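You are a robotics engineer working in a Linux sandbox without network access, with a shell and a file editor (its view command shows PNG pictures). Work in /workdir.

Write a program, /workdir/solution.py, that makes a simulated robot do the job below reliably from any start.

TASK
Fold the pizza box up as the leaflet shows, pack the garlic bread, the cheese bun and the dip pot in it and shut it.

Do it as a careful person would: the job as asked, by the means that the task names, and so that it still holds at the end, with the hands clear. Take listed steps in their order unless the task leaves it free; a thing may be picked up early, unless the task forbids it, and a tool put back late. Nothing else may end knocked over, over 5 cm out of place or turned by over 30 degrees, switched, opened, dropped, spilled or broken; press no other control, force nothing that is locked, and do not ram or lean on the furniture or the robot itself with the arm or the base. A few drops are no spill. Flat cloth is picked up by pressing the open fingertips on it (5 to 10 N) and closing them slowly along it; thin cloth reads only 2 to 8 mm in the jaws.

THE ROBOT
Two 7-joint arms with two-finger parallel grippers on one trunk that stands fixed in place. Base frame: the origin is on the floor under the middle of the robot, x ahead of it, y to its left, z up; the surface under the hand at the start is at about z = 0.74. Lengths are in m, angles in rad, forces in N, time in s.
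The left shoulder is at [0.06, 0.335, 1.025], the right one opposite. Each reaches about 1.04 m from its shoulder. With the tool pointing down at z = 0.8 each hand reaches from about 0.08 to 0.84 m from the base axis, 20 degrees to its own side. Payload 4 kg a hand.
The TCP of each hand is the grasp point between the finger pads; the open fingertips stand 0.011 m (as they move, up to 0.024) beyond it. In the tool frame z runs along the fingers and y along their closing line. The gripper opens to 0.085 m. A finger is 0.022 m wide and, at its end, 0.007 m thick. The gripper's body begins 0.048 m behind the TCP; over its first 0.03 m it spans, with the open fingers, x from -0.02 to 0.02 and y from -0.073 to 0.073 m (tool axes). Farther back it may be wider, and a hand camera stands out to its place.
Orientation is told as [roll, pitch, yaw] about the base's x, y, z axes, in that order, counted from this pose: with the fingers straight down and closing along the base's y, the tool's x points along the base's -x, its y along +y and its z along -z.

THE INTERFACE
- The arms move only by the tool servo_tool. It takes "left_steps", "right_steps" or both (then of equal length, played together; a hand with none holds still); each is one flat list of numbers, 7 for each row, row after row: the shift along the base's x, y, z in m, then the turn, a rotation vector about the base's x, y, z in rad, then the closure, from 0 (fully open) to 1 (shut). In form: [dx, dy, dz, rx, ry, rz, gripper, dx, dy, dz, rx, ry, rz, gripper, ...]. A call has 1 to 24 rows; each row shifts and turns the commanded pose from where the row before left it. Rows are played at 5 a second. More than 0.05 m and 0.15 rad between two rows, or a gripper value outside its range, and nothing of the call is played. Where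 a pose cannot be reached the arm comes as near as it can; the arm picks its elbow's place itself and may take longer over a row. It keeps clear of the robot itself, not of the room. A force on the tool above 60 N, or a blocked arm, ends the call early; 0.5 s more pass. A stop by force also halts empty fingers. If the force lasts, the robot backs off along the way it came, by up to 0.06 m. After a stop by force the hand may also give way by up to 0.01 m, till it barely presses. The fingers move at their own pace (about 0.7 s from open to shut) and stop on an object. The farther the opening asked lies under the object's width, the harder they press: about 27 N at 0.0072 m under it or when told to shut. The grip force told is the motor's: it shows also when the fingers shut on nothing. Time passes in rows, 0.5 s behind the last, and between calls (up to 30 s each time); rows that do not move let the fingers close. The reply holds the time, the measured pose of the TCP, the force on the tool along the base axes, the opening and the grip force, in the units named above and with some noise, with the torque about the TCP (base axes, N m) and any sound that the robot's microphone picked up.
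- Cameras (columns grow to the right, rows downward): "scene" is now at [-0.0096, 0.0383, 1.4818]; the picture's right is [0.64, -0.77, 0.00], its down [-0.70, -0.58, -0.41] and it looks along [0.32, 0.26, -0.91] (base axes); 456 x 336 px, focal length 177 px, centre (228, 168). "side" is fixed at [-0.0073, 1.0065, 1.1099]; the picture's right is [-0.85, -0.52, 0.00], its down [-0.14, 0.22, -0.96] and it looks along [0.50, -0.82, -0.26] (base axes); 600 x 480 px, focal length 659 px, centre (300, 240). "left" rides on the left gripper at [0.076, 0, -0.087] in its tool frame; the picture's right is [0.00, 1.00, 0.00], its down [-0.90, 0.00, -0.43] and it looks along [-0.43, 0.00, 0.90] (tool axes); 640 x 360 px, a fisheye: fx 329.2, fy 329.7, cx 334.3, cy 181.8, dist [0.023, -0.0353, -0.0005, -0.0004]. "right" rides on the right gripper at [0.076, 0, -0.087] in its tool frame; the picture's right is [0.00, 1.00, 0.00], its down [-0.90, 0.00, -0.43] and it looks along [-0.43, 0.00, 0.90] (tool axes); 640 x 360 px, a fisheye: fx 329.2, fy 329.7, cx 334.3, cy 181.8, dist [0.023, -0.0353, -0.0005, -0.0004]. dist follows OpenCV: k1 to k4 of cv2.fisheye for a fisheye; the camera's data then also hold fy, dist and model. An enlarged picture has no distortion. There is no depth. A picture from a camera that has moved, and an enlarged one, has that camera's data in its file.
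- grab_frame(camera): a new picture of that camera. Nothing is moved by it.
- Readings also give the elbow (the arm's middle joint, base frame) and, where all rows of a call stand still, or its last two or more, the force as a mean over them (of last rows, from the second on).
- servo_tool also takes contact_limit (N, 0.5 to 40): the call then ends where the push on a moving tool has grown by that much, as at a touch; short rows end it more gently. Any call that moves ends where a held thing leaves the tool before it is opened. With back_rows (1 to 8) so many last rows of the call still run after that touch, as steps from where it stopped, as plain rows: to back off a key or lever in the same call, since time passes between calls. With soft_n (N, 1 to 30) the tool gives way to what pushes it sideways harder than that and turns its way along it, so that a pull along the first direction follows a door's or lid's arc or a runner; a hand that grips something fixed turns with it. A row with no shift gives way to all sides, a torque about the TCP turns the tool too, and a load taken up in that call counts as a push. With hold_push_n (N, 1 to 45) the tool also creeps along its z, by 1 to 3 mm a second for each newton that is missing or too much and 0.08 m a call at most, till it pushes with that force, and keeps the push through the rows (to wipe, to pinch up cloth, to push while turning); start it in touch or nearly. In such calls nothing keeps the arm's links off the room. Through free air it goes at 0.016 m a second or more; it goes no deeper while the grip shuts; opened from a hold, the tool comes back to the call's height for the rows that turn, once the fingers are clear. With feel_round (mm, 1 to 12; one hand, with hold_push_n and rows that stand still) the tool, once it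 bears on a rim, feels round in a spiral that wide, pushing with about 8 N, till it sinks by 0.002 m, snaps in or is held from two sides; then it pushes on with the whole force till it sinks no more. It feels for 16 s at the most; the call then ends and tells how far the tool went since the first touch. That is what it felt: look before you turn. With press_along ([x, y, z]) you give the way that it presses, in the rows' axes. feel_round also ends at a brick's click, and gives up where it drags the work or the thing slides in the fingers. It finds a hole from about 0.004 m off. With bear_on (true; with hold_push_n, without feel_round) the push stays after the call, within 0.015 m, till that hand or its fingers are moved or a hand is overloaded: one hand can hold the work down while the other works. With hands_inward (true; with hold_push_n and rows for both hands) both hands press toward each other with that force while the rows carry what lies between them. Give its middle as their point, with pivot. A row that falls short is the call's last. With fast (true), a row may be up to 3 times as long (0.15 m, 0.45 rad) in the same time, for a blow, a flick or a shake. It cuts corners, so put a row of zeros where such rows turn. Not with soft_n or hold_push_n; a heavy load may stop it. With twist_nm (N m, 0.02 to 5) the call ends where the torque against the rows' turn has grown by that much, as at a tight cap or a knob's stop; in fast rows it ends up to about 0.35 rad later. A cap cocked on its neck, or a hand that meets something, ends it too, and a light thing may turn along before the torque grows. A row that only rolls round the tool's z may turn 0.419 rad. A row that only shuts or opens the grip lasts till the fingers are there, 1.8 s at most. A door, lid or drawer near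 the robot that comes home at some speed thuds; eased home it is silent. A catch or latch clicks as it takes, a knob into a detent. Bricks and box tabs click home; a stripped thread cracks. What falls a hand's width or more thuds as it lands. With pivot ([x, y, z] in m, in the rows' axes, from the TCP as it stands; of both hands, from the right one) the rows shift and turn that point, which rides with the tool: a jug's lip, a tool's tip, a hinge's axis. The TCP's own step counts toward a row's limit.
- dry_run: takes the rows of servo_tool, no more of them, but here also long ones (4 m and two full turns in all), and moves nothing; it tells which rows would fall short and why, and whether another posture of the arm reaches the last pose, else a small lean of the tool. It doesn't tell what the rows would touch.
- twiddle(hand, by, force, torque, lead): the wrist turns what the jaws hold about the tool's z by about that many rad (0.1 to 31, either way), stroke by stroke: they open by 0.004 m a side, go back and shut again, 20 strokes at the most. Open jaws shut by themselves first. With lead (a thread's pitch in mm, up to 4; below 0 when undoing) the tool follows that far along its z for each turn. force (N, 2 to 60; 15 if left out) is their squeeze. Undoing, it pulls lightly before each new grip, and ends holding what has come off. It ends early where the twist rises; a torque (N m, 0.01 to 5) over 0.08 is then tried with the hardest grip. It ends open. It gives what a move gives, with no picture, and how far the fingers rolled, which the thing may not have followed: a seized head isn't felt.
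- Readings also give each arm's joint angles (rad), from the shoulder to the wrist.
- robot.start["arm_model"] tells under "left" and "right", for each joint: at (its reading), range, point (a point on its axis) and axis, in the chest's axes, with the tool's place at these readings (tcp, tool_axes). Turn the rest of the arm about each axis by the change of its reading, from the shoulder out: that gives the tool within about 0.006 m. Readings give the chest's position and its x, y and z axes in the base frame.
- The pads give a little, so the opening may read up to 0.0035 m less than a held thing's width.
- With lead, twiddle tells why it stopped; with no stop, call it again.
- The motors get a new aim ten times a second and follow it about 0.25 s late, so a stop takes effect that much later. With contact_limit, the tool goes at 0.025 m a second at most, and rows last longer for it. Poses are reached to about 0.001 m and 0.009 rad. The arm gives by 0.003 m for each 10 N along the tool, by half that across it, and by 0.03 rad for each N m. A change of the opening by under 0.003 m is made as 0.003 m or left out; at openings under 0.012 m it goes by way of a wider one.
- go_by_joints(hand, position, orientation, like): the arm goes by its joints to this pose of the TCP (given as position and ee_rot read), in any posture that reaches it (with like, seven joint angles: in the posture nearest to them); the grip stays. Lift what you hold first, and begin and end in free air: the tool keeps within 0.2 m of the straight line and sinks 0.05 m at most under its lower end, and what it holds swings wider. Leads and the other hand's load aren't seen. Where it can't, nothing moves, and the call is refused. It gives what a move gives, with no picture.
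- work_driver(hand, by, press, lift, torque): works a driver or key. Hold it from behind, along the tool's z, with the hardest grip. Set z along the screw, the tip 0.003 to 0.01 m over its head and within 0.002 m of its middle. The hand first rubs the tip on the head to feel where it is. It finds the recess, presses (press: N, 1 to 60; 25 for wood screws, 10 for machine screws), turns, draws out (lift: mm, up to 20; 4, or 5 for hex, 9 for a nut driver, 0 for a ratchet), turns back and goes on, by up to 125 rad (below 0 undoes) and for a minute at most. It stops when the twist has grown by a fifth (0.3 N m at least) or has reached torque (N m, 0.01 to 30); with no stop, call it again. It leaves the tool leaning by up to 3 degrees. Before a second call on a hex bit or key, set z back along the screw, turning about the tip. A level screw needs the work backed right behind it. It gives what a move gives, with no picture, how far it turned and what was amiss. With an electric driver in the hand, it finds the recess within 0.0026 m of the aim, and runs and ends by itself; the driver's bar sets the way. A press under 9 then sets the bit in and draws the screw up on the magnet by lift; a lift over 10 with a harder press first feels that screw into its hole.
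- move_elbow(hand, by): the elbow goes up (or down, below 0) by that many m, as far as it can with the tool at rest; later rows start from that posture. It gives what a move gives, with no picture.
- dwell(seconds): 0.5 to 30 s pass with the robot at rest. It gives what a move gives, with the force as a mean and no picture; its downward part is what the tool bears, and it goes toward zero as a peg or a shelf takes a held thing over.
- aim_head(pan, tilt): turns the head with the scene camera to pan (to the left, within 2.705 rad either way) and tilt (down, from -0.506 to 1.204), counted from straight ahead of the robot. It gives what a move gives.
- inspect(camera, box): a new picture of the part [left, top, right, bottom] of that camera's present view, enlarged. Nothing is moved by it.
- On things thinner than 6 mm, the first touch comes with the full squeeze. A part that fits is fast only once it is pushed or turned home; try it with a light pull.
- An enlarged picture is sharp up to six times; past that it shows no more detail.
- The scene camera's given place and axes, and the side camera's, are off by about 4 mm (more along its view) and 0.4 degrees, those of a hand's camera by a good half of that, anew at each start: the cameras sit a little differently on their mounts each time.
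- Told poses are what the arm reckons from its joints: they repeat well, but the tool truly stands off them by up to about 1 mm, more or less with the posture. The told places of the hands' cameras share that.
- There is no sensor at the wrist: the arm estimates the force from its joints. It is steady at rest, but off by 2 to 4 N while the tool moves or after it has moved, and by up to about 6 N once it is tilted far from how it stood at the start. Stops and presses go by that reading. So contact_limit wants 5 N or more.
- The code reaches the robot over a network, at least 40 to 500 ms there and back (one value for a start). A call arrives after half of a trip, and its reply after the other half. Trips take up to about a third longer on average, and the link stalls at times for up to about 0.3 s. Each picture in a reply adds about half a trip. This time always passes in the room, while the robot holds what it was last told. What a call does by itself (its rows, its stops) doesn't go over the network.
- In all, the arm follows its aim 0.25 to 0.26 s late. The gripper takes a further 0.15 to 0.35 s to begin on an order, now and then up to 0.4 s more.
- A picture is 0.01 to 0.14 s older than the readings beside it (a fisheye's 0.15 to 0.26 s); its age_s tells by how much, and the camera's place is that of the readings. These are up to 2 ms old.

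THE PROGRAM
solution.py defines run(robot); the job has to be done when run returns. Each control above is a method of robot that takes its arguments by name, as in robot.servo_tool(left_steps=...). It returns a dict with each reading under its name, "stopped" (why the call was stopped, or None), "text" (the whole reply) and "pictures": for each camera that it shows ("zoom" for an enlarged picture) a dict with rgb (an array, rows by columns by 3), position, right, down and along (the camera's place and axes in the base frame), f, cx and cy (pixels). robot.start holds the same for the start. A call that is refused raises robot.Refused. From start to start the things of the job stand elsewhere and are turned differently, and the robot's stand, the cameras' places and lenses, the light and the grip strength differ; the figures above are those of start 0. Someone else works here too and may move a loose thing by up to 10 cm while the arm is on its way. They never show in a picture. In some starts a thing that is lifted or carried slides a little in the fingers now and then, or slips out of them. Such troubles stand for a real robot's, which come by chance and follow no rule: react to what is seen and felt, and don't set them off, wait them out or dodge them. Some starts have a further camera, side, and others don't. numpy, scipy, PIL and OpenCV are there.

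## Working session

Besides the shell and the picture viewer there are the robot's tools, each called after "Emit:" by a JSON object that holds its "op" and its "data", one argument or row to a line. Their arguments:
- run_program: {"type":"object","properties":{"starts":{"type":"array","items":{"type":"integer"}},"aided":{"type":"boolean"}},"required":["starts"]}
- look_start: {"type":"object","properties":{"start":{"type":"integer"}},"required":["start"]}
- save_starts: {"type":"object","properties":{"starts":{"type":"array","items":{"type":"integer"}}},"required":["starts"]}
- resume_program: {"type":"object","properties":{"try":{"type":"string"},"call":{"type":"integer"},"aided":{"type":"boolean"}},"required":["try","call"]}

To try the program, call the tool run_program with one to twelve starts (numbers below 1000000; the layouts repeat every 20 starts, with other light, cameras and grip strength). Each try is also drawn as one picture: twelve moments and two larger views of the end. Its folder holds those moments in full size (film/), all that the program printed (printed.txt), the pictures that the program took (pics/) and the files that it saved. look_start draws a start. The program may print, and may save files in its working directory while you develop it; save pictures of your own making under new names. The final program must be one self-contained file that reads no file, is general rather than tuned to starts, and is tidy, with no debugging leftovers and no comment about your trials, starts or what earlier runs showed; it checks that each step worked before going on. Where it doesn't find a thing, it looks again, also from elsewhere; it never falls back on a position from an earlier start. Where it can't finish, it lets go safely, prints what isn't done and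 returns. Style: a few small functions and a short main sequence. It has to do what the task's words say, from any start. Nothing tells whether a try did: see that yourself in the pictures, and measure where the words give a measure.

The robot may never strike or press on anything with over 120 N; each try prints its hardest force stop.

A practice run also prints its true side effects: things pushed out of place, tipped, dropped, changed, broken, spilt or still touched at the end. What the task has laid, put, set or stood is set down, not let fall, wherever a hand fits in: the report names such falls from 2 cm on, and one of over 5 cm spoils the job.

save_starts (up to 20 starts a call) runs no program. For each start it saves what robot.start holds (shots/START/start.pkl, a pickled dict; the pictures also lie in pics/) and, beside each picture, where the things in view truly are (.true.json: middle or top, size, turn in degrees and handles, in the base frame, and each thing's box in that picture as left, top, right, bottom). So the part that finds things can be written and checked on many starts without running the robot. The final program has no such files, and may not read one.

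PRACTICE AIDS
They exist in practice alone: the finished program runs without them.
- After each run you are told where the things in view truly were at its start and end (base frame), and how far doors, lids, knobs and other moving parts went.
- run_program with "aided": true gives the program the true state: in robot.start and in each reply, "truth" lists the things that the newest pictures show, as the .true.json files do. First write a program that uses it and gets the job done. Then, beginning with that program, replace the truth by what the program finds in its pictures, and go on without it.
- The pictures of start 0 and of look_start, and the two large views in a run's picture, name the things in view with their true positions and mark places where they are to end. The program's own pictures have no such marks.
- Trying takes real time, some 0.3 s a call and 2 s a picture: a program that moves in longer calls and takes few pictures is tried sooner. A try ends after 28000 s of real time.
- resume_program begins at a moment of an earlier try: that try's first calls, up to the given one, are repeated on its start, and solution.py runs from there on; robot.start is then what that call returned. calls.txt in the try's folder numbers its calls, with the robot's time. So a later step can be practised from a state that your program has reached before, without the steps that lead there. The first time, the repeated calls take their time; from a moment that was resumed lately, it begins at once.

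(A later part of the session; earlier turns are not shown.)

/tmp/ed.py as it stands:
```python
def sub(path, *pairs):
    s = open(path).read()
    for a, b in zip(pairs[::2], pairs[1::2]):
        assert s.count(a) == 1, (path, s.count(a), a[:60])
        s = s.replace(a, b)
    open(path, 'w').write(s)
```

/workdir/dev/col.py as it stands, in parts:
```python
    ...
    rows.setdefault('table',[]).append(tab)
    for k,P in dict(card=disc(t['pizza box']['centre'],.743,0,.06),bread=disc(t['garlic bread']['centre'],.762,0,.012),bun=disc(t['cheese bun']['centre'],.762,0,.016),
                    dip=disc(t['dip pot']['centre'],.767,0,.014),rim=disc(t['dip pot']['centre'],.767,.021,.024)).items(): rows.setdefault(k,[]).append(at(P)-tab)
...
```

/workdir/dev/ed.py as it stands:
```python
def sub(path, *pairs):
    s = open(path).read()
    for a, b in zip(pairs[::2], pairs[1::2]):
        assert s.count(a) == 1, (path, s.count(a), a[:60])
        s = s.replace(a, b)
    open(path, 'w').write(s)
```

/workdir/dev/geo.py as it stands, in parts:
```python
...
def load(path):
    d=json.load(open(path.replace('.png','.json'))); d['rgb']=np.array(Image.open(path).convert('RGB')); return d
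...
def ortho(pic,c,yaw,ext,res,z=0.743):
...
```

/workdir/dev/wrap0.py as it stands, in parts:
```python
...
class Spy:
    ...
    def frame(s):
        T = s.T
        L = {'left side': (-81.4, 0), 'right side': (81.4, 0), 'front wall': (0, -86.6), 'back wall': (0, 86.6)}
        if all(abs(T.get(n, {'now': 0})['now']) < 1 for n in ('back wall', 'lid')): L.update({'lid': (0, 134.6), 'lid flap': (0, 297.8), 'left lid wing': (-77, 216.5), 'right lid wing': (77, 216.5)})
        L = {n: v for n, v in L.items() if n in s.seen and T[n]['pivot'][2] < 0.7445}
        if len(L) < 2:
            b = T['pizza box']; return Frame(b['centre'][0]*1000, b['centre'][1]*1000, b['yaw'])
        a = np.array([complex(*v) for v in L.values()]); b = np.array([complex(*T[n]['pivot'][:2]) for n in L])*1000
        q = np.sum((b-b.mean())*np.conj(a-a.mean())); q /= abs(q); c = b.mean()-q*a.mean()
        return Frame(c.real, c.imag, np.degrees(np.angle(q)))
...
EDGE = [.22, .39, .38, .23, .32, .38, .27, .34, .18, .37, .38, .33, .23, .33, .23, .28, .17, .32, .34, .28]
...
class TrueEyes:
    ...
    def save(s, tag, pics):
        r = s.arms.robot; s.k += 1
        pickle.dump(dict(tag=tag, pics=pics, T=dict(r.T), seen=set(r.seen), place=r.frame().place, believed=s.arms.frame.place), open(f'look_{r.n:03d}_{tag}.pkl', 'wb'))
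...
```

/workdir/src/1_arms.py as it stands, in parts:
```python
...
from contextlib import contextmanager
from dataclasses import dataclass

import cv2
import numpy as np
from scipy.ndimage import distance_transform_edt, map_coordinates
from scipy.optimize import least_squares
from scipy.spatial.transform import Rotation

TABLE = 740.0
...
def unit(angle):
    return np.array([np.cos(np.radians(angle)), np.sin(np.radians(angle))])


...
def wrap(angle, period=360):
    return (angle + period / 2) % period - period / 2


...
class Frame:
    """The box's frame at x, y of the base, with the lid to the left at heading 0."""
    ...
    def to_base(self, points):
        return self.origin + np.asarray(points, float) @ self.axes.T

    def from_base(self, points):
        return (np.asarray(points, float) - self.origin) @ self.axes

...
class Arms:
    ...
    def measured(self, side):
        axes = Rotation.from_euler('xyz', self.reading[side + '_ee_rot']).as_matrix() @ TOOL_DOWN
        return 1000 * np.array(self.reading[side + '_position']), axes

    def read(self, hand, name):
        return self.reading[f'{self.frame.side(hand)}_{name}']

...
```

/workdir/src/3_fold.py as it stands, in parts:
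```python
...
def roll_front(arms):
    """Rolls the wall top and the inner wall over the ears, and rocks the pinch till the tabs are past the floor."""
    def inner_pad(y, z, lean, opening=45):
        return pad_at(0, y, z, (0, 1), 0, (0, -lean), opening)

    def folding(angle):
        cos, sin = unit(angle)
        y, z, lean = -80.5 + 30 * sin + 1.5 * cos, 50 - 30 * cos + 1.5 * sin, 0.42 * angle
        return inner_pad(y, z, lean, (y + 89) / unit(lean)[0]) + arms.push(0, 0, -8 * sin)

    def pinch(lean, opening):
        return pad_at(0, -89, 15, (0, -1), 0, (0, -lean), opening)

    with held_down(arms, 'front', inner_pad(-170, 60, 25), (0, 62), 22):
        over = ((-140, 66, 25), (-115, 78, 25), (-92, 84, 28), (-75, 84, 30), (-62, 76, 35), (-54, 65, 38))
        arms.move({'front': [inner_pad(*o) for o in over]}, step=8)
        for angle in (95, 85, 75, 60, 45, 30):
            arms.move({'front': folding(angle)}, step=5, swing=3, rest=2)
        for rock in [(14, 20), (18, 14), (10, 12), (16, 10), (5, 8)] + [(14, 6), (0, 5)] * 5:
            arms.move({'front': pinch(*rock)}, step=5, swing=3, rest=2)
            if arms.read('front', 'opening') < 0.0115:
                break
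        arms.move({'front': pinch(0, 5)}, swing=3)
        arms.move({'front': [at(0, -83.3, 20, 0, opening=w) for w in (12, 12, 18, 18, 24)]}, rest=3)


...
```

View /workdir/dev/t.png

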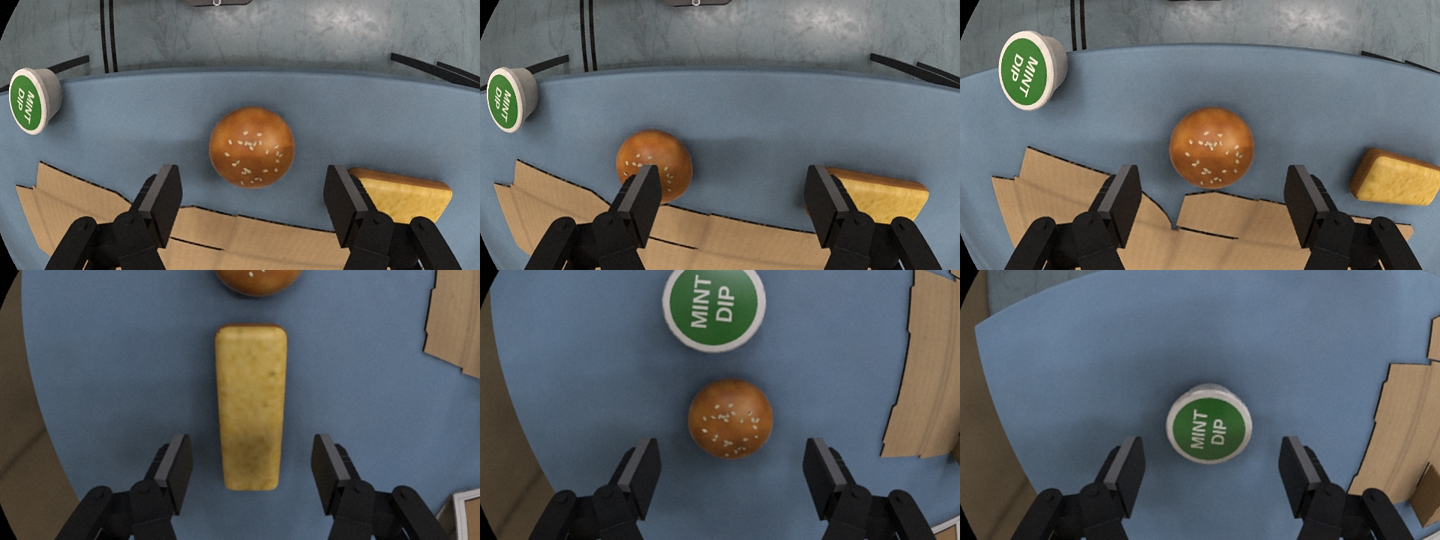

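```bash
cd /workdir && ls runs/059_start17 | grep look | tr '\n' ' '; python3 - <<'E'
import pickle,glob,numpy as np
from PIL import Image
fs=sorted(glob.glob('/workdir/runs/059_start17/look_*.pkl')); fs=[f for f in fs if any(k in f for k in('lift','over','ear','square','front','rolled','locked'))]
fs=[fs[i] for i in (0,3,4,7,8,10)]
ims=[pickle.load(open(g,'rb'))['pics'][0]['rgb'] for g in fs]
g=sorted(glob.glob('/workdir/runs/055_start0/look_*.pkl')); g=[f for f in g if any(k in f for k in('over','flap','back'))][-3:]
ims+=[pickle.load(open(f,'rb'))['pics'][1]['rgb'] for f in g]
Image.fromarray(np.vstack([np.hstack(ims[i:i+3]) for i in (0,3,6)])).save('/workdir/dev/t.png')
E
```

```text
look_004_survey.pkl look_005_foods.pkl look_007_under_bun.pkl look_016_foods.pkl look_018_under_bun.pkl look_020_under_bun.pkl look_037_foods.pkl look_039_under_dip.pkl look_057_foods.pkl look_059_under_bread.pkl look_077_flat.pkl look_085_flat.pkl look_093_flat.pkl look_099_calib.pkl look_104_calibrated.pkl look_119_lift.pkl look_131_over.pkl look_146_lift.pkl look_158_over.pkl look_170_ear.pkl look_182_ear.pkl look_194_square.pkl look_206_square.pkl look_223_front.pkl look_252_rolled.pkl look_260_locked.pkl 
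```

View /workdir/dev/t.png

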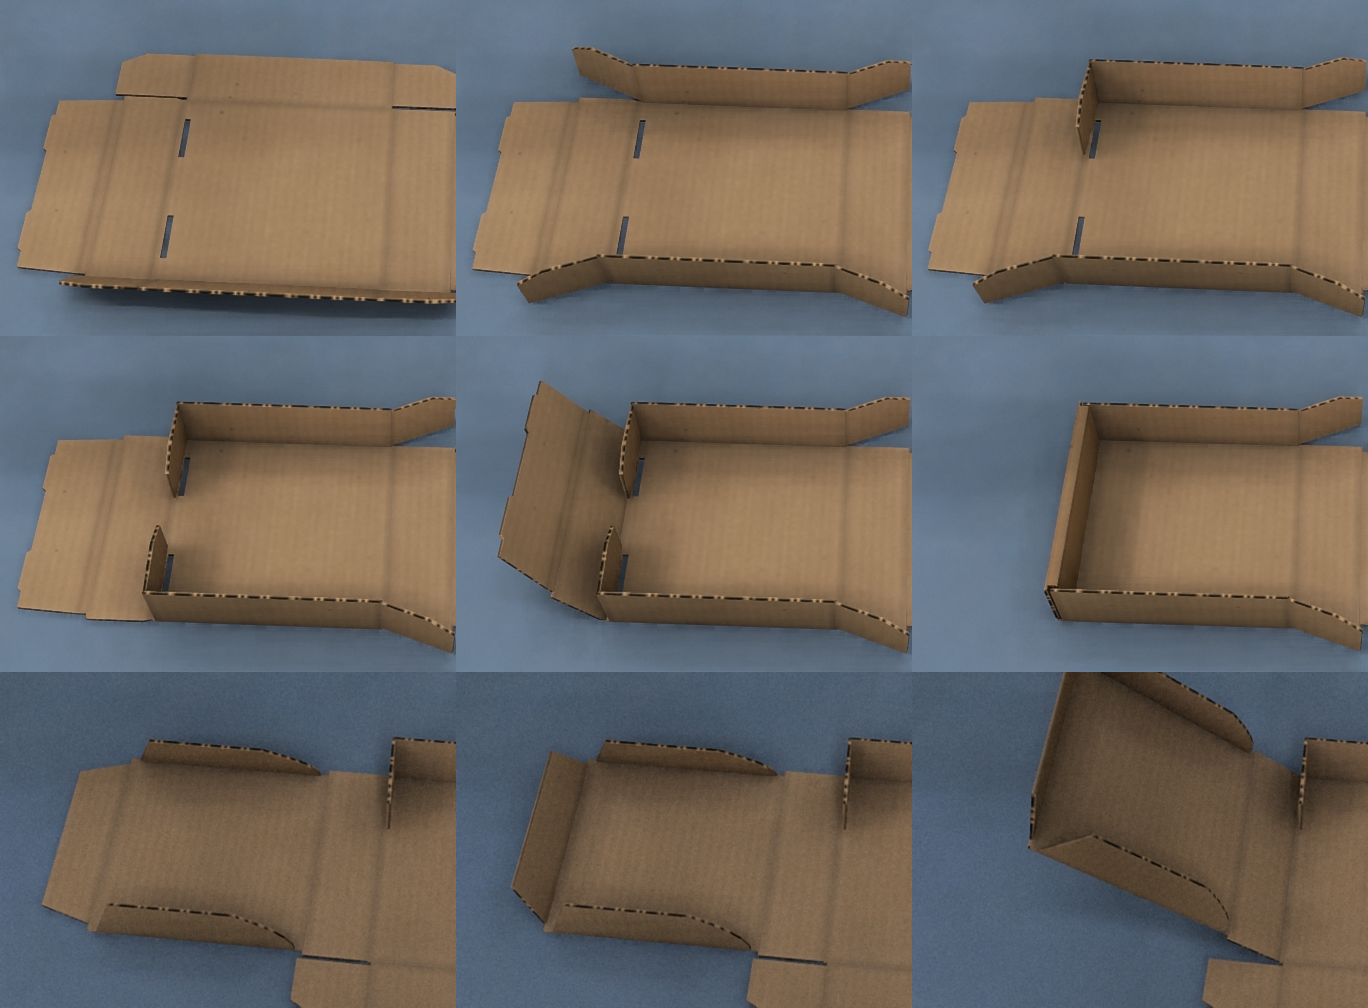

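```bash
cd /workdir
cat > src/2a_model.py <<'E'
# ---------------------------------------------------------------- the blank

def both_halves(*half):
    return [*half, *[(-x, y) for x, y in reversed(half)]]


def blank_panels():
    """name: (parent, a point of its crease, the way from the crease to the free edge, its outline when flat)."""
    panels = {
        'floor': (None, (0, 0), (0, 1), both_halves((81.4, -86.6), (81.4, 86.7))),
        'front': ('floor', (0, -86.6), (0, -1), both_halves((82.5, -86.6), (82.5, -134.5))),
        'top': ('front', (0, -134.5), (0, -1), both_halves((79.5, -134.5), (79.5, -141.4))),
        'inner': ('top', (0, -141.4), (0, -1), both_halves((79.5, -141.4), (79.5, -187), (61, -187), (59, -190), (31, -190), (29, -187))),
        'back': ('floor', (0, 86.7), (0, 1), both_halves((82.5, 86.7), (82.5, 134.6))),
        'lid': ('back', (0, 134.6), (0, 1), both_halves((77, 134.6), (77, 297.8))),
        'flap': ('lid', (0, 297.8), (0, 1), both_halves((71, 297.8), (71, 320), (60, 337)))}
    for name, s in (('near', -1), ('far', 1)):
        panels[name + ' side'] = 'floor', (s * 81.4, 0), (s, 0), np.multiply([(81.4, -83.3), (129.5, -83.3), (129.5, 83.3), (81.4, 83.3)], (s, 1))
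        panels[name + ' wing'] = 'lid', (s * 77, 0), (s, 0), np.multiply([(77, 140), (105, 160), (116, 185), (116, 275), (77, 292)], (s, 1))
        for end, e, tip in (('front', -1, 141.3), ('back', 1, 137.3)):
            outline = [(85, 83.3), (129.5, 83.3), (129.5, tip - 20), (120, tip), (85, tip)]
            panels[f'{name} {end} ear'] = name + ' side', (0, e * 83.3), (0, e), np.multiply(outline, (s, e))
    return panels


PANELS = blank_panels()
E
cat > dev/v0.py <<'E'
import pickle,glob,numpy as np,sys,cv2
sys.path.insert(0,'dev'); from geo import *
from PIL import Image
exec(open('src/2a_model.py').read())
acc=[]
for f in glob.glob('runs/05[59]_*/look_*calibrated.pkl'):
    d=pickle.load(open(f,'rb')); p=d['place']; ims=[]
    o=sum(ortho(q,p[:2]/1000,np.radians(p[2]),(-.15,.15,-.22,.37),.0004).astype(float)*w for q,w in zip(d['pics'],[(np.arange(1475)<750)[None,:,None],(np.arange(1475)>=750)[None,:,None]]))
    acc.append(o); print(f,p)
o=acc[int(sys.argv[1])].astype(np.uint8).copy()
dx,dy=map(float,sys.argv[2:4])
for n,(_,_,_,out) in PANELS.items():
    P=np.array(out,float)+(dx,dy); cv2.polylines(o,[np.round(np.c_[P[:,1]+220,P[:,0]+150]/.4*16).astype(np.int32)],True,(255,0,0),1,cv2.LINE_AA,4)
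Image.fromarray(o).save('dev/t.png')
E
python3 dev/v0.py 0 0 0; cat dev/geom_avg.py | head -30; ls /tmp/*.png dev/*.png 2>/dev/null
```

```text
runs/055_start8/look_078_calibrated.pkl [ 417.22921154   82.37825912 -178.86728847]
runs/059_start17/look_104_calibrated.pkl [460.70132302  81.99595705 177.35724342]
runs/055_start0/look_089_calibrated.pkl [412.09679967 -76.24736989  -0.75943426]
import json, numpy as np, collections
acc=collections.defaultdict(list)
for s in range(20):
    T={}
    for c in ['scene','right','left','side']:
        for t in json.load(open(f'shots/{s}/pics/000_{c}.true.json'))['things']: T[t['name']]=t
    if 'pizza box lid flap' not in T or 'pizza box inner wall' not in T: continue
    a=np.array(T['pizza box lid flap']['handles'][0][:2]); b=np.array(T['pizza box inner wall']['handles'][0][:2])
    ey=(a-b)/np.linalg.norm(a-b); ex=np.array([ey[1],-ey[0]]); c=np.array(T['pizza box']['centre'][:2])
    for n,t in T.items():
        if not n.startswith('pizza box'): continue
        for k in ('centre','pivot','top'):
            if k in t: p=np.array(t[k][:2])-c; acc[n,k].append([p@ex,p@ey])
        if 'handles' in t: p=np.array(t['handles'][0][:2])-c; acc[n,'handle'].append([p@ex,p@ey])
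for k in sorted(acc): print(k,len(acc[k]),np.round(np.mean(acc[k],0)*1000,1),np.round(np.std(acc[k],0)*1000,1))
dev/scenes.png
dev/t.png
dev/t2.png
```

View /workdir/dev/t.png

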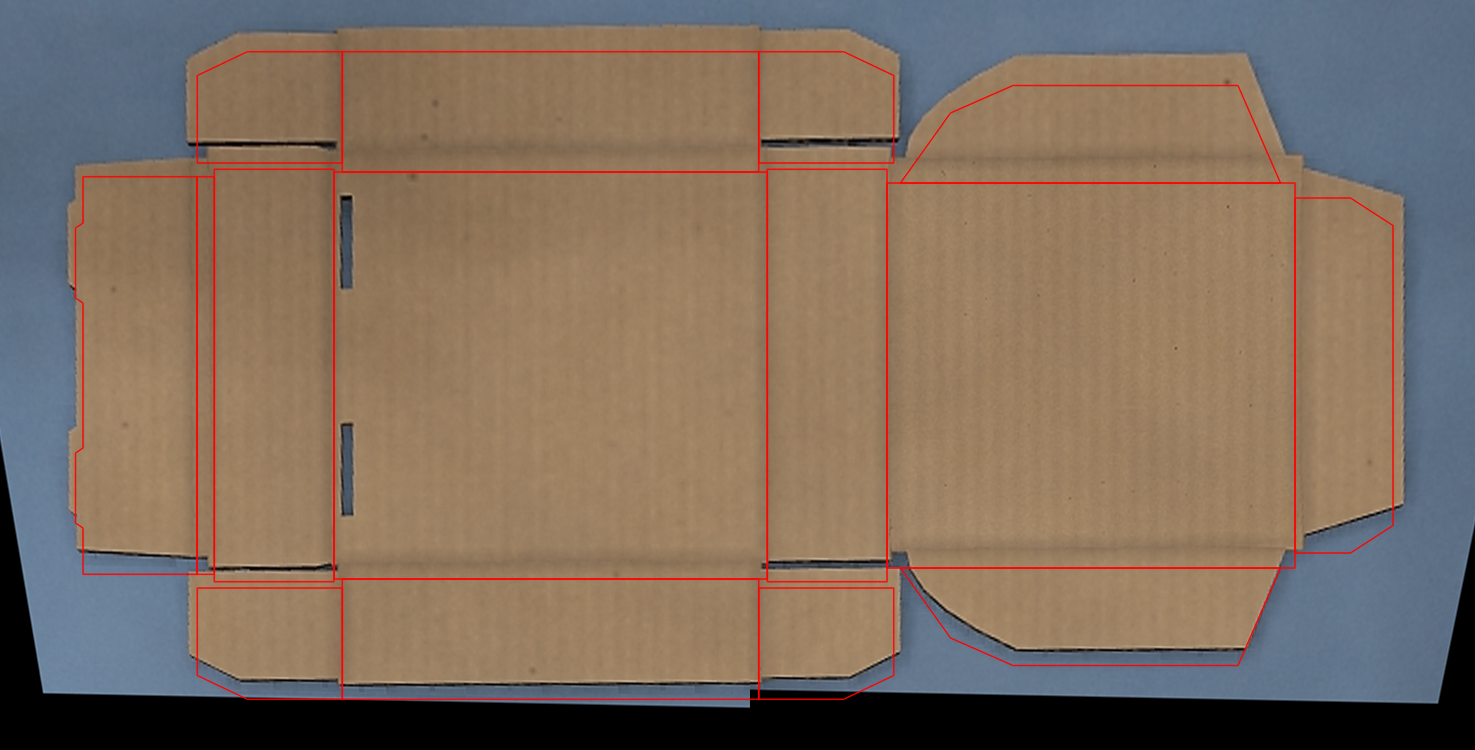

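```bash
cd /workdir && rm src/2a_model.py && cat > src/2_eyes.py <<'E'
# ---------------------------------------------------------------- the things

@dataclass
class Food:
    length: float
    width: float
    height: float
    seen_at: float          # the height of the outline that its colour shows
    grip_height: float      # of the fingertips over its foot
    grip: float             # the opening that holds it without a dent
    packed: tuple


FOODS = {'bread': Food(118, 42, 22, 21, 8, 39, (0, 48)),
         'bun': Food(54, 54, 26, 13, 8, 49, (-36, -25)),
         'dip': Food(50, 50, 27, 27, 11, 45.5, (36, -25))}

# log(red / green) and log(green / blue), less those of the table
TINTS = {'table': (0, 0), 'grey': (0.14, 0.14), 'card': (0.36, 0.43), 'bread': (0.33, 0.8), 'bun': (0.62, 0.72), 'dip': (-0.25, 0.5)}


def blank_panels():
    """name: (parent, a point of its crease, the way from the crease to the free edge, its outline when flat)."""
    def whole(*half):
        return np.array([*half, *[(-x, y) for x, y in reversed(half)]])

    panels = {
        'floor': (None, (0, 0), (0, 1), whole((81.4, -86.6), (81.4, 86.7))),
        'front': ('floor', (0, -86.6), (0, -1), whole((83, -86.6), (83, -134.5))),
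        'top': ('front', (0, -134.5), (0, -1), whole((79, -134.5), (79, -141.4))),
        'inner': ('top', (0, -141.4), (0, -1), whole((79, -141.4), (76, -187), (62, -187), (60, -190), (30, -190), (28, -187))),
        'back': ('floor', (0, 86.7), (0, 1), whole((82, 86.7), (82, 134.6))),
        'lid': ('back', (0, 134.6), (0, 1), whole((78, 134.6), (78, 297.8))),
        'flap': ('lid', (0, 297.8), (0, 1), whole((72.5, 297.8), (60.5, 337)))}
    side = [(81.4, -83.3), (129.5, -83.3), (129.5, 83.3), (81.4, 83.3)]
    wing = [(77, 140), (91, 146), (101, 156), (109, 168), (116, 184), (116, 275), (77, 290)]
    for name, s in (('near', -1), ('far', 1)):
        panels[name + ' side'] = 'floor', (s * 81.4, 0), (s, 0), np.multiply(side, (s, 1))
        panels[name + ' wing'] = 'lid', (s * 77, 0), (s, 0), np.multiply(wing, (s, 1))
        for end, e, tip in (('front', -1, 142), ('back', 1, 137.5)):
            ear = [(84.5, 83.3), (84.5, tip), (117, tip), (128, tip - 19), (128, 83.3)]
            panels[f'{name} {end} ear'] = name + ' side', (0, e * 83.3), (0, e), np.multiply(ear, (s, e))
    return panels


PANELS = blank_panels()
CREASES = list(PANELS)[1:]
PLACE = ['x', 'y', 'heading']


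def folded(box):
    """The corners of each panel's two faces, for a box given by its place and the angles of its creases."""
    frame, placed = Frame(*(box[key] for key in PLACE)), {None: (np.eye(3), np.array([0, 0, 1.5 + box.get('z', 0)]))}
    for name, (parent, crease, out, outline) in PANELS.items():
        axes, shift = placed[parent]
        bend = cv2.Rodrigues(np.radians(box.get(name, 0)) * np.array([out[1], -out[0], 0.0]))[0]
        axes, shift = placed[name] = axes @ bend, shift + axes @ ((*crease, 0) - bend[:, :2] @ crease)
        middle = outline @ axes[:, :2].T + shift
        yield frame.to_base([middle - 1.5 * axes[:, 2], middle + 1.5 * axes[:, 2]])


# ---------------------------------------------------------------- seeing

class Picture:
    """A picture as three layers: two tints and the brightness."""

    def __init__(self, data):
        self.data, self.eye = data, 1000 * np.array(data['position'])
        light = np.log(data['rgb'].astype(np.float32) + 4)
        tint, brightness = -np.diff(light), light.mean(2)
        warmth = np.where(brightness > 3.8, cv2.blur(tint.sum(2), (9, 9)), np.inf)
        table = warmth <= np.sort(warmth, None)[warmth.size // 8]
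        self.layers = np.dstack([tint - np.median(tint[table], 0), brightness - np.median(brightness[table])])

    def project(self, points):
        data = self.data
        x, y, z = ((points - self.eye) @ data[axis] for axis in ('right', 'down', 'along'))
        scale = 1 / np.maximum(z, 1e-6)
        if data.get('dist') is not None:
            angle = np.arctan2(np.hypot(x, y), z)
            scale = angle * np.polyval([*data['dist'][::-1], 1], angle ** 2) / (np.hypot(x, y) + 1e-6)
        return data['f'] * x * scale + data['cx'], data.get('fy', data['f']) * y * scale + data['cy']


class TopView:
    """Pictures from one place, laid on the level plane `z` over the table; `size` is that of a pixel."""

    def __init__(self, pictures, middle, reach, size, z=0, heading=0):
        self.eye, self.size, self.level = pictures[0].eye, size, TABLE + z
        self.axes = np.array([unit(heading), unit(heading + 90)])
        self.corner = middle - reach @ self.axes
        self.grid = self.corner + size * np.dstack(np.meshgrid(*(np.arange(2 * r / size) for r in reach))) @ self.axes
        self.layers = np.full((*self.grid.shape[:2], 3), np.nan, np.float32)
        for picture in pictures:
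            u, v = np.float32(picture.project(np.insert(self.grid, 2, self.level, axis=2))) - 0.5
            laid = cv2.remap(picture.layers, u, v, cv2.INTER_LINEAR, borderValue=[np.nan] * 3)
            self.layers = np.where(np.isnan(self.layers), laid, self.layers)
        self.shown = ~np.isnan(self.layers[..., 2])
        self.layers[~self.shown] = 0

    def mask(self, name):
        nearest = np.linalg.norm(self.layers[..., None, :2] - np.float32(list(TINTS.values())), axis=3).argmin(2)
        return (nearest == list(TINTS).index(name)) & self.shown & (self.layers[..., 2] > -0.9)

    def pixels(self, points):
        """Where points of the base show, in sixteenths of a pixel."""
        on_plane = self.eye[:2] + (points - self.eye)[..., :2] * (self.level - self.eye[2]) / (points - self.eye)[..., 2:]
        return np.round((on_plane - self.corner) @ self.axes.T * 16 / self.size).astype(np.int32)

    def match(self, mask, outlines, headings, rim=0.5):
        """Where a flat shape fits a mask best: how well (1 at most), its place and its heading."""
        half = int(max(np.linalg.norm(o, axis=1).max() for o in outlines) / self.size + 12 / self.size + 1)
        found = []
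        for heading in headings:
            shape = np.zeros((2 * half + 1,) * 2, np.uint8)
            for outline in outlines:
                corners = outline @ [unit(heading), unit(heading + 90)] @ self.axes.T / self.size + half
                cv2.fillPoly(shape, [np.round(16 * corners).astype(np.int32)], 1, shift=4)
            around = (distance_transform_edt(1 - shape) * self.size < 10) - np.float32(shape)
            kernel = np.float32(shape / shape.sum() - rim * around / around.sum())
            scores = cv2.filter2D(np.float32(mask), -1, kernel, borderType=cv2.BORDER_CONSTANT)
            scores = cv2.GaussianBlur(scores, (0, 0), 2 / self.size)
            found.append((scores.max(), self.grid.reshape(-1, 2)[scores.argmax()], heading))
        return max(found, key=lambda f: f[0])

    def food(self, name, headings=range(0, 180, 4)):
        if name == 'bread':
            outline = np.array([(1, 1), (1, -1), (-1, -1), (-1, 1)]) * (56, 18)
        else:
            outline, headings = unit(np.arange(0, 360, 15)).T * {'bun': 26, 'dip': 19}[name], [0]
        score, place, heading = self.match(self.mask(name), [outline], headings)
        return (place, heading) if score > 0.35 else None


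class BoxFit:
    """Fits the box to the outline of the card and to its cut edges, which show as dark dashes."""

    def __init__(self, view):
        self.view, light = view, view.layers[..., 2]
        dark = cv2.morphologyEx(light, cv2.MORPH_BLACKHAT, np.ones((7, 7), np.uint8))
        self.dashes = cv2.GaussianBlur(np.clip((dark - 0.15) / 0.35, 0, 1), (0, 0), 1)
        card = np.clip(view.layers[..., :2].sum(2) / sum(TINTS['card']) * 2 - 1, -1, 1)
        self.card = np.where(view.shown & (light > -1), card, 0).astype(np.float32)

    def drawn(self, box):
        faces, edges = np.zeros((2, *self.card.shape), np.uint8)
        for panel in map(self.view.pixels, folded(box)):
            for face in panel:
                cv2.fillPoly(faces, [face], 1, shift=4)
            cv2.polylines(edges, [panel.sum(0) // 2], False, 1, shift=4)
        return faces, edges

    def score(self, box):
        faces, edges = self.drawn(box)
        return cv2.mean(self.card, faces)[0] * cv2.countNonZero(faces) + 5 * cv2.mean(self.dashes, edges)[0] * cv2.countNonZero(edges)

    def best(self, box, key, values):
        return max(({**box, key: value} for value in values), key=self.score)

    def refine(self, box, keys, steps=(4, 2, 1, 0.5, 0.25)):
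        score = self.score(box)
        for step in steps:
            for _ in range(12):
                before = score
                for key, sign in product(keys, (1, -1)):
                    trial = {**box, key: box[key] + sign * step * {'x': 1, 'y': 1, 'heading': 0.3}.get(key, 2)}
                    if (trial_score := self.score(trial)) > score + 3:
                        box, score = trial, trial_score
                if score == before:
                    break
        return box

    def misfit(self, box):
        """The area in mm2 where the picture gainsays the box, more than 3 mm from its outline."""
        faces = self.drawn(box)[0]
        wrong = np.where(faces, self.card < -0.3, (self.card > 0.3) & (distance_transform_edt(1 - faces) < 30))
        return cv2.morphologyEx(np.uint8(wrong), cv2.MORPH_OPEN, np.ones((4, 4), np.uint8)).sum() * self.view.size ** 2
E
python3 - <<'E'
import sys; sys.path.insert(0,'/workdir/dev')
from ed import sub
sub('/workdir/src/1_arms.py','from dataclasses import dataclass\n','from dataclasses import dataclass\nfrom itertools import product\n','from scipy.ndimage import distance_transform_edt, map_coordinates\nfrom scipy.optimize import least_squares\n','from scipy.ndimage import distance_transform_edt\n')
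E
cat > dev/vlib.py <<'E'
import pickle,glob,json,sys,time
exec(open('/workdir/src/1_arms.py').read()+open('/workdir/src/2_eyes.py').read())
from PIL import Image
np.set_printoptions(precision=1,suppress=True,linewidth=200)
NAMES = {'bread': 'garlic bread', 'bun': 'cheese bun', 'dip': 'dip pot'}
def truth(s):
    t={}
    for f in glob.glob(f'/workdir/shots/{s}/pics/*.true.json'):
        for x in json.load(open(f))['things']: t[x['name']]=x
    return t
def true_angles(T,m):
    out={}
    for n,t in T.items():
        if 'now' in t:
            k=n.replace('left','near' if m>0 else 'far').replace('right','far' if m>0 else 'near').replace('lid wing','wing')
            out[{'front wall':'front','wall top':'top','inner wall':'inner','back wall':'back','lid flap':'flap'}.get(k,k)]=t['now']
    return out
E
cat > dev/v1.py <<'E'
exec(open('/workdir/dev/vlib.py').read())
for s in range(20):
    t=truth(s); pic=Picture(pickle.load(open(f'shots/{s}/start.pkl','rb'))['pictures']['scene']); t0=time.time()
    v=TopView([pic],np.array([500,0]),np.array([400,650]),5)
    sc,p,h=v.match(v.mask('card'),[o[3] for o in PANELS.values()],range(0,360,4)); b=t['pizza box']
    out=f"{s} box {sc:.2f} {p-1000*np.array(b['centre'][:2])} {wrap(h-b['yaw']):.0f}"
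    for n,f in FOODS.items():
        v=TopView([pic],np.array([420,0]),np.array([300,550]),3,f.seen_at); r=v.food(n); b=t[NAMES[n]]
        out+=f" | {n} "+(f"{r[0]-1000*np.array(b['centre'][:2])} {wrap(r[1]-b['yaw']+90,180) if n=='bread' else 0:.0f}" if r else 'NONE')
    print(out,f'{time.time()-t0:.1f}s')
E
python3 dev/v1.py
```

```text
0 box 0.93 [ 5. -1.] -1 | bread [-1. -7.] -88 | bun [ 2. -3.] 0 | dip [ 3. -2.] 0 0.6s
1 box 0.93 [-4. -6.] 2 | bread [-10.  -7.] 89 | bun [-4. -4.] 0 | dip [-3. -1.] 0 0.6s
2 box 0.94 [ -3. -12.] 0 | bread [-10.  -7.] -90 | bun [-9. -9.] 0 | dip [-7. -8.] 0 0.6s
3 box 0.94 [1. 2.] 1 | bread [-5.  0.] -88 | bun [-1.  3.] 0 | dip [0. 1.] 0 0.6s
4 box 0.92 [-3. -3.] 0 | bread [-10.  -3.] -89 | bun [-8. -4.] 0 | dip [-6. -4.] 0 0.6s
5 box 0.94 [11.  7.] 0 | bread [3. 5.] -83 | bun [4. 8.] 0 | dip [3. 8.] 0 0.6s
6 box 0.93 [-7.  1.] 0 | bread [-16.  -5.] -84 | bun [-13.   0.] 0 | dip [-7.  1.] 0 0.6s
7 box 0.87 [ -6. -12.] 2 | bread [-7. -5.] 89 | bun [-6. -8.] 0 | dip [-5. -8.] 0 0.6s
8 box 0.90 [12.  0.] 2 | bread [1. 1.] -89 | bun [ 5. -1.] 0 | dip [ 8. -2.] 0 0.6s
9 box 0.91 [ -3. -11.] -2 | bread [-12.  -4.] 89 | bun [-4. -6.] 0 | dip [-6. -7.] 0 0.6s
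10 box 0.83 [ 4. -1.] 0 | bread [-5. -1.] 86 | bun [-0. -1.] 0 | dip [ 2. -3.] 0 0.6s
11 box 0.93 [4. 4.] 0 | bread [-4.  3.] 87 | bun [4. 9.] 0 | dip [4. 5.] 0 0.7s
12 box 0.94 [-2. 12.] 0 | bread [-5.  6.] 87 | bun [-6. 10.] 0 | dip [-3.  9.] 0 0.6s
13 box 0.93 [-11.  -5.] 0 | bread [-18.  -9.] 89 | bun [-15.  -4.] 0 | dip [-13.  -6.] 0 0.6s
14 box 0.94 [3. 0.] 0 | bread [-4.  0.] -89 | bun [-1.  0.] 0 | dip [-1. -2.] 0 0.6s
15 box 0.95 [6. 1.] 1 | bread [ 0. -6.] -87 | bun [ 5. -3.] 0 | dip [6. 0.] 0 0.8s
16 box 0.93 [  7. -14.] -1 | bread [ 2. -7.] 88 | bun [ 4. -7.] 0 | dip [ 4. -8.] 0 0.6s
17 box 0.87 [-8.  6.] 0 | bread [-14.   5.] 88 | bun [-11.   7.] 0 | dip [-10.   7.] 0 0.6s
18 box 0.86 [7. 2.] -1 | bread [-1.  1.] 86 | bun [4. 4.] 0 | dip [5. 1.] 0 0.6s
19 box 0.94 [ 5. -9.] -1 | bread [ -2. -10.] 87 | bun [-1. -5.] 0 | dip [-1. -6.] 0 0.6s
```

```bash
cd /workdir && cat > dev/v2.py <<'E'
exec(open('/workdir/dev/vlib.py').read())
def fitter(pics,box,reach=(230,330),mid=(35,70)):
    f=Frame(*(box[k] for k in PLACE)); return BoxFit(TopView([Picture(p) for p in pics],f.to_base([*mid,0])[:2],np.array(reach),1,0,box['heading']+6))
def pl(b): return np.array([b[k] for k in PLACE])
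def err(b,place):
    f=Frame(*place); return np.r_[f.from_base([b['x'],b['y'],740])[:2],wrap(b['heading']-place[2])]
SHORT=lambda k:''.join(w[0] for w in k.split()) if ' ' in k else k
for run in sys.argv[1:]:
    fs=sorted(glob.glob(f'runs/{run}/look_*.pkl')); box=None
    for f in fs:
        d=pickle.load(open(f,'rb'))
        if d['tag']=='calib':
            for p in d['pics']:
                b=dict(zip(PLACE,d['place']+(3,-3,1)),z=0); b=fitter([p],b,(200,200),(0,0)).refine(b,PLACE+['z']); print('hand',err(b,d['place']),b['z'])
        elif d['tag']=='calibrated':
            box=dict(zip(PLACE,d['place']),z=0,**dict.fromkeys(CREASES,0)); t0=time.time()
            box=fitter(d['pics'],box).refine(box,PLACE+['z'],(8,4,2,1,.5,.25)); bias=pl(box)-d['place']; print('bias',bias,box['z'],time.time()-t0)
        elif box and len(d['pics'])==2:
            t0=time.time(); F=fitter(d['pics'],box); A=true_angles(d['T'],Frame(*d['place']).mirror)
            moved=sorted([k for k in A if abs(A[k]-box[k])>20 ],key=CREASES.index)
            if d['tag'] in('rolled','locked') and A['front']>70: box.update(front=90,top=90,inner=90); moved=[]
            box=F.refine(box,PLACE,(4,2))
            for k in moved: box=F.best(box,k,range(-40,170,4))
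            box=F.refine(box,PLACE+CREASES)
            e=err({**box,**dict(zip(PLACE,pl(box)-bias))},d['place'])
            print(f"{d['tag']:7}",e,f'mis {F.misfit(box):.0f}',' '.join(f'{SHORT(k)}={box[k]:.0f}/{A[k]:.0f}' for k in A if abs(A[k]-box[k])>4 or k in moved),f'{time.time()-t0:.1f}s')
            pickle.dump((F,box),open('/tmp/last.pkl','wb')) if 0 else 0
E
python3 dev/v2.py 059_start17 055_start0
```

```text
hand [-1.6 -2.2 -0.2] 0
hand [-1.4  2.6 -0.5] 0
hand [ 2.1  2.4 -0.4] 0
bias [-8.   8.8 -0.3] 0 0.2675771713256836
lift    [-0.1  0.5  0.2] mis 0 ns=58/57 0.8s
over    [-0.6  1.6  0.4] mis 0 nw=-4/0 ns=88/87 flap=-6/0 0.7s
lift    [-0.3  0.9  0.4] mis 0 nw=-7/0 flap=-6/0 fbe=6/0 fs=58/58 0.7s
over    [0.4 0.3 0.3] mis 243 inner=4/-0 nw=-6/0 ffe=25/-24 fbe=24/-24 fs=-16/88 0.7s
ear     [0.4 0.5 0.2] mis 139 inner=8/-0 nw=-5/0 ffe=-50/89 fbe=24/-24 fs=-10/82 0.8s
ear     [0.4 0.5 0.1] mis 131 nfe=88/89 inner=8/-0 nw=-5/0 ffe=-50/89 fbe=24/-24 fs=-10/82 0.8s
square  [ 0.6 -0.3 -0.1] mis 136 inner=12/-0 top=-5/-0 flap=6/0 ffe=-48/89 fbe=25/-24 fs=-10/82 0.8s
square  [ 0.5  0.4 -0.2] mis 160 inner=12/-0 top=-5/-0 flap=8/0 ffe=-48/89 fbe=25/-24 fs=-16/88 0.8s
front   [ 0.8  1.1 -0.1] mis 94 inner=10/1 top=-0/7 front=48/50 flap=6/0 ffe=-36/89 fbe=26/-24 fs=-16/88 0.8s
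rolled  [0.1 1.4 0.3] mis 61 nfe=96/90 inner=90/101 top=91/78 nw=-4/0 ffe=-56/90 fbe=24/-24 fs=-17/90 0.6s
locked  [0.7 2.1 0.2] mis 82 nfe=96/90 nw=-5/0 ffe=-56/90 fbe=24/-24 fs=-18/90 0.5s
hand [ 0.5  2.8 -0.1] -1.5
hand [2.  2.  0.1] -1.0
hand [2.  0.8 0.1] 0
bias [ 0.5 -3.2  0. ] 0 0.24773144721984863
lift    [0.3 0.1 0.1] mis 0 nbe=4/0 0.7s
over    [0.6 0.3 0.2] mis 0 nbe=4/0 0.6s
lift    [ 1.3 -0.2  0.4] mis 0 inner=4/-0 nbe=5/0 fs=64/60 0.6s
over    [ 0.8 -0.2  0.4] mis 305 nbe=12/1 ffe=32/-34 fbe=36/-35 fs=-22/91 0.8s
ear     [ 0.9 -0.6  0.4] mis 105 flap=5/0 ffe=-51/87 fbe=35/-35 fs=-16/85 0.8s
ear     [ 1.  -0.5  0.4] mis 127 flap=5/0 ffe=-55/87 fbe=35/-34 fs=-16/85 0.8s
square  [ 0.6 -0.8  0.1] mis 116 ffe=-51/87 fbe=34/-34 fs=-16/85 0.8s
square  [ 0.4  0.8 -0.1] mis 81 nw=-7/0 nfe=7/0 ffe=-52/87 fbe=34/-34 fs=-23/91 1.0s
front   [0.6 0.8 0.1] mis 107 nw=-5/0 inner=6/0 ffe=-50/87 fbe=36/-34 fs=-24/91 0.7s
rolled  [1. 0. 0.] mis 80 nw=-9/0 inner=6/0 ffe=-50/87 fbe=34/-34 fs=-24/91 0.7s
locked  [1. 0. 0.] mis 80 nw=-9/0 inner=6/0 ffe=-50/87 fbe=34/-34 fs=-24/91 0.7s
ear     [ 0.7 -0.3  0.1] mis 95 inner=6/0 ffe=-58/87 fbe=92/91 fs=-16/84 0.9s
ear     [ 0.7 -0.3  0.1] mis 71 inner=6/0 ffe=-56/87 fs=-16/84 0.7s
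lift    [0.6 0.6 0.1] mis 77 nw=58/59 inner=6/0 ffe=-56/87 fs=-16/84 0.8s
over    [ 0.7 -0.3  0.1] mis 70 nw=96/96 inner=4/0 ffe=-62/87 fs=-15/84 0.9s
lift    [ 0.5  0.5 -0.1] mis 126 fw=51/53 inner=4/0 nfe=10/0 ffe=-60/87 fs=-16/84 0.9s
over    [-0.2  0.5 -0.2] mis 107 fw=100/99 ffe=-60/87 fs=-15/84 0.8s
flap    [ 0.5  0.9 -0.1] mis 108 flap=62/60 ffe=-60/87 fs=-15/84 0.8s
back    [-14.5  -9.9 -11.7] mis 7552 flap=82/60 nw=105/96 lid=14/-0 fw=92/99 inner=-12/0 top=-25/-0 back=8/41 nbe=42/1 ffe=-2/87 fbe=99/91 ns=-46/0 fs=-2/84 1.8s
bread   [-14.7 -10.  -11.7] mis 5996 flap=80/60 nw=105/96 lid=14/-0 fw=92/99 inner=-16/0 top=76/-0 front=5/0 nfe=-12/0 back=8/41 nbe=42/1 ffe=9/87 fbe=52/91 ns=-46/0 fs=72/84 1.4s
bun     [-14.6 -11.  -11.4] mis 5731 flap=78/60 nw=104/96 lid=16/-0 fw=92/99 inner=-20/0 top=71/-0 front=12/0 nfe=-12/0 back=8/41 nbe=40/1 ffe=10/87 fbe=50/91 ns=-46/0 fs=72/84 1.0s
dip     [-15.4 -13.  -11.4] mis 5708 flap=78/60 nw=104/96 lid=16/-0 fw=94/99 inner=-20/0 top=72/-0 front=14/0 nfe=-12/0 back=8/41 nbe=38/1 ffe=10/87 fbe=50/91 ns=-44/0 fs=70/84 0.9s
shut    [-2.1  2.  -1.4] mis 2101 flap=118/60 lid=14/4 inner=-50/0 top=50/-0 front=8/0 nfe=18/-0 back=32/42 nbe=128/1 ffe=86/86 fbe=88/91 ns=7/0 2.0s
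```

```bash
cd /workdir && cat > dev/v3.py <<'E'
exec(open('/workdir/dev/vlib.py').read())
ims=[]; EDGE = [.22, .39, .38, .23, .32, .38, .27, .34, .18, .37, .38, .33, .23, .33, .23, .28, .17, .32, .34, .28]
for s in range(20):
    pic=Picture(pickle.load(open(f'shots/{s}/start.pkl','rb'))['pictures']['scene'])
    v=TopView([pic],np.array([550,0]),np.array([500,700]),5)
    L=cv2.GaussianBlur(v.layers,(0,0),1)
    m=(np.linalg.norm(L[...,:2],axis=2)<0.09)&(L[...,2]>-0.4)&v.shown
    m=cv2.morphologyEx(np.uint8(m),cv2.MORPH_OPEN,np.ones((5,5),np.uint8))
    n,lab,st,_=cv2.connectedComponentsWithStats(m); big=lab==1+st[1:,4].argmax()
    im=np.dstack([m*255,big*255,v.mask('card')*255]).astype(np.uint8); im[:,int((EDGE[s]*1000-50)/5)]=(255,0,255); ims.append(im.transpose(1,0,2)[::-1,::-1])
Image.fromarray(np.vstack([np.hstack(ims[i:i+5]) for i in range(0,20,5)])).save('dev/t.png')
E
python3 dev/v3.py
```

```text
(no output)
```

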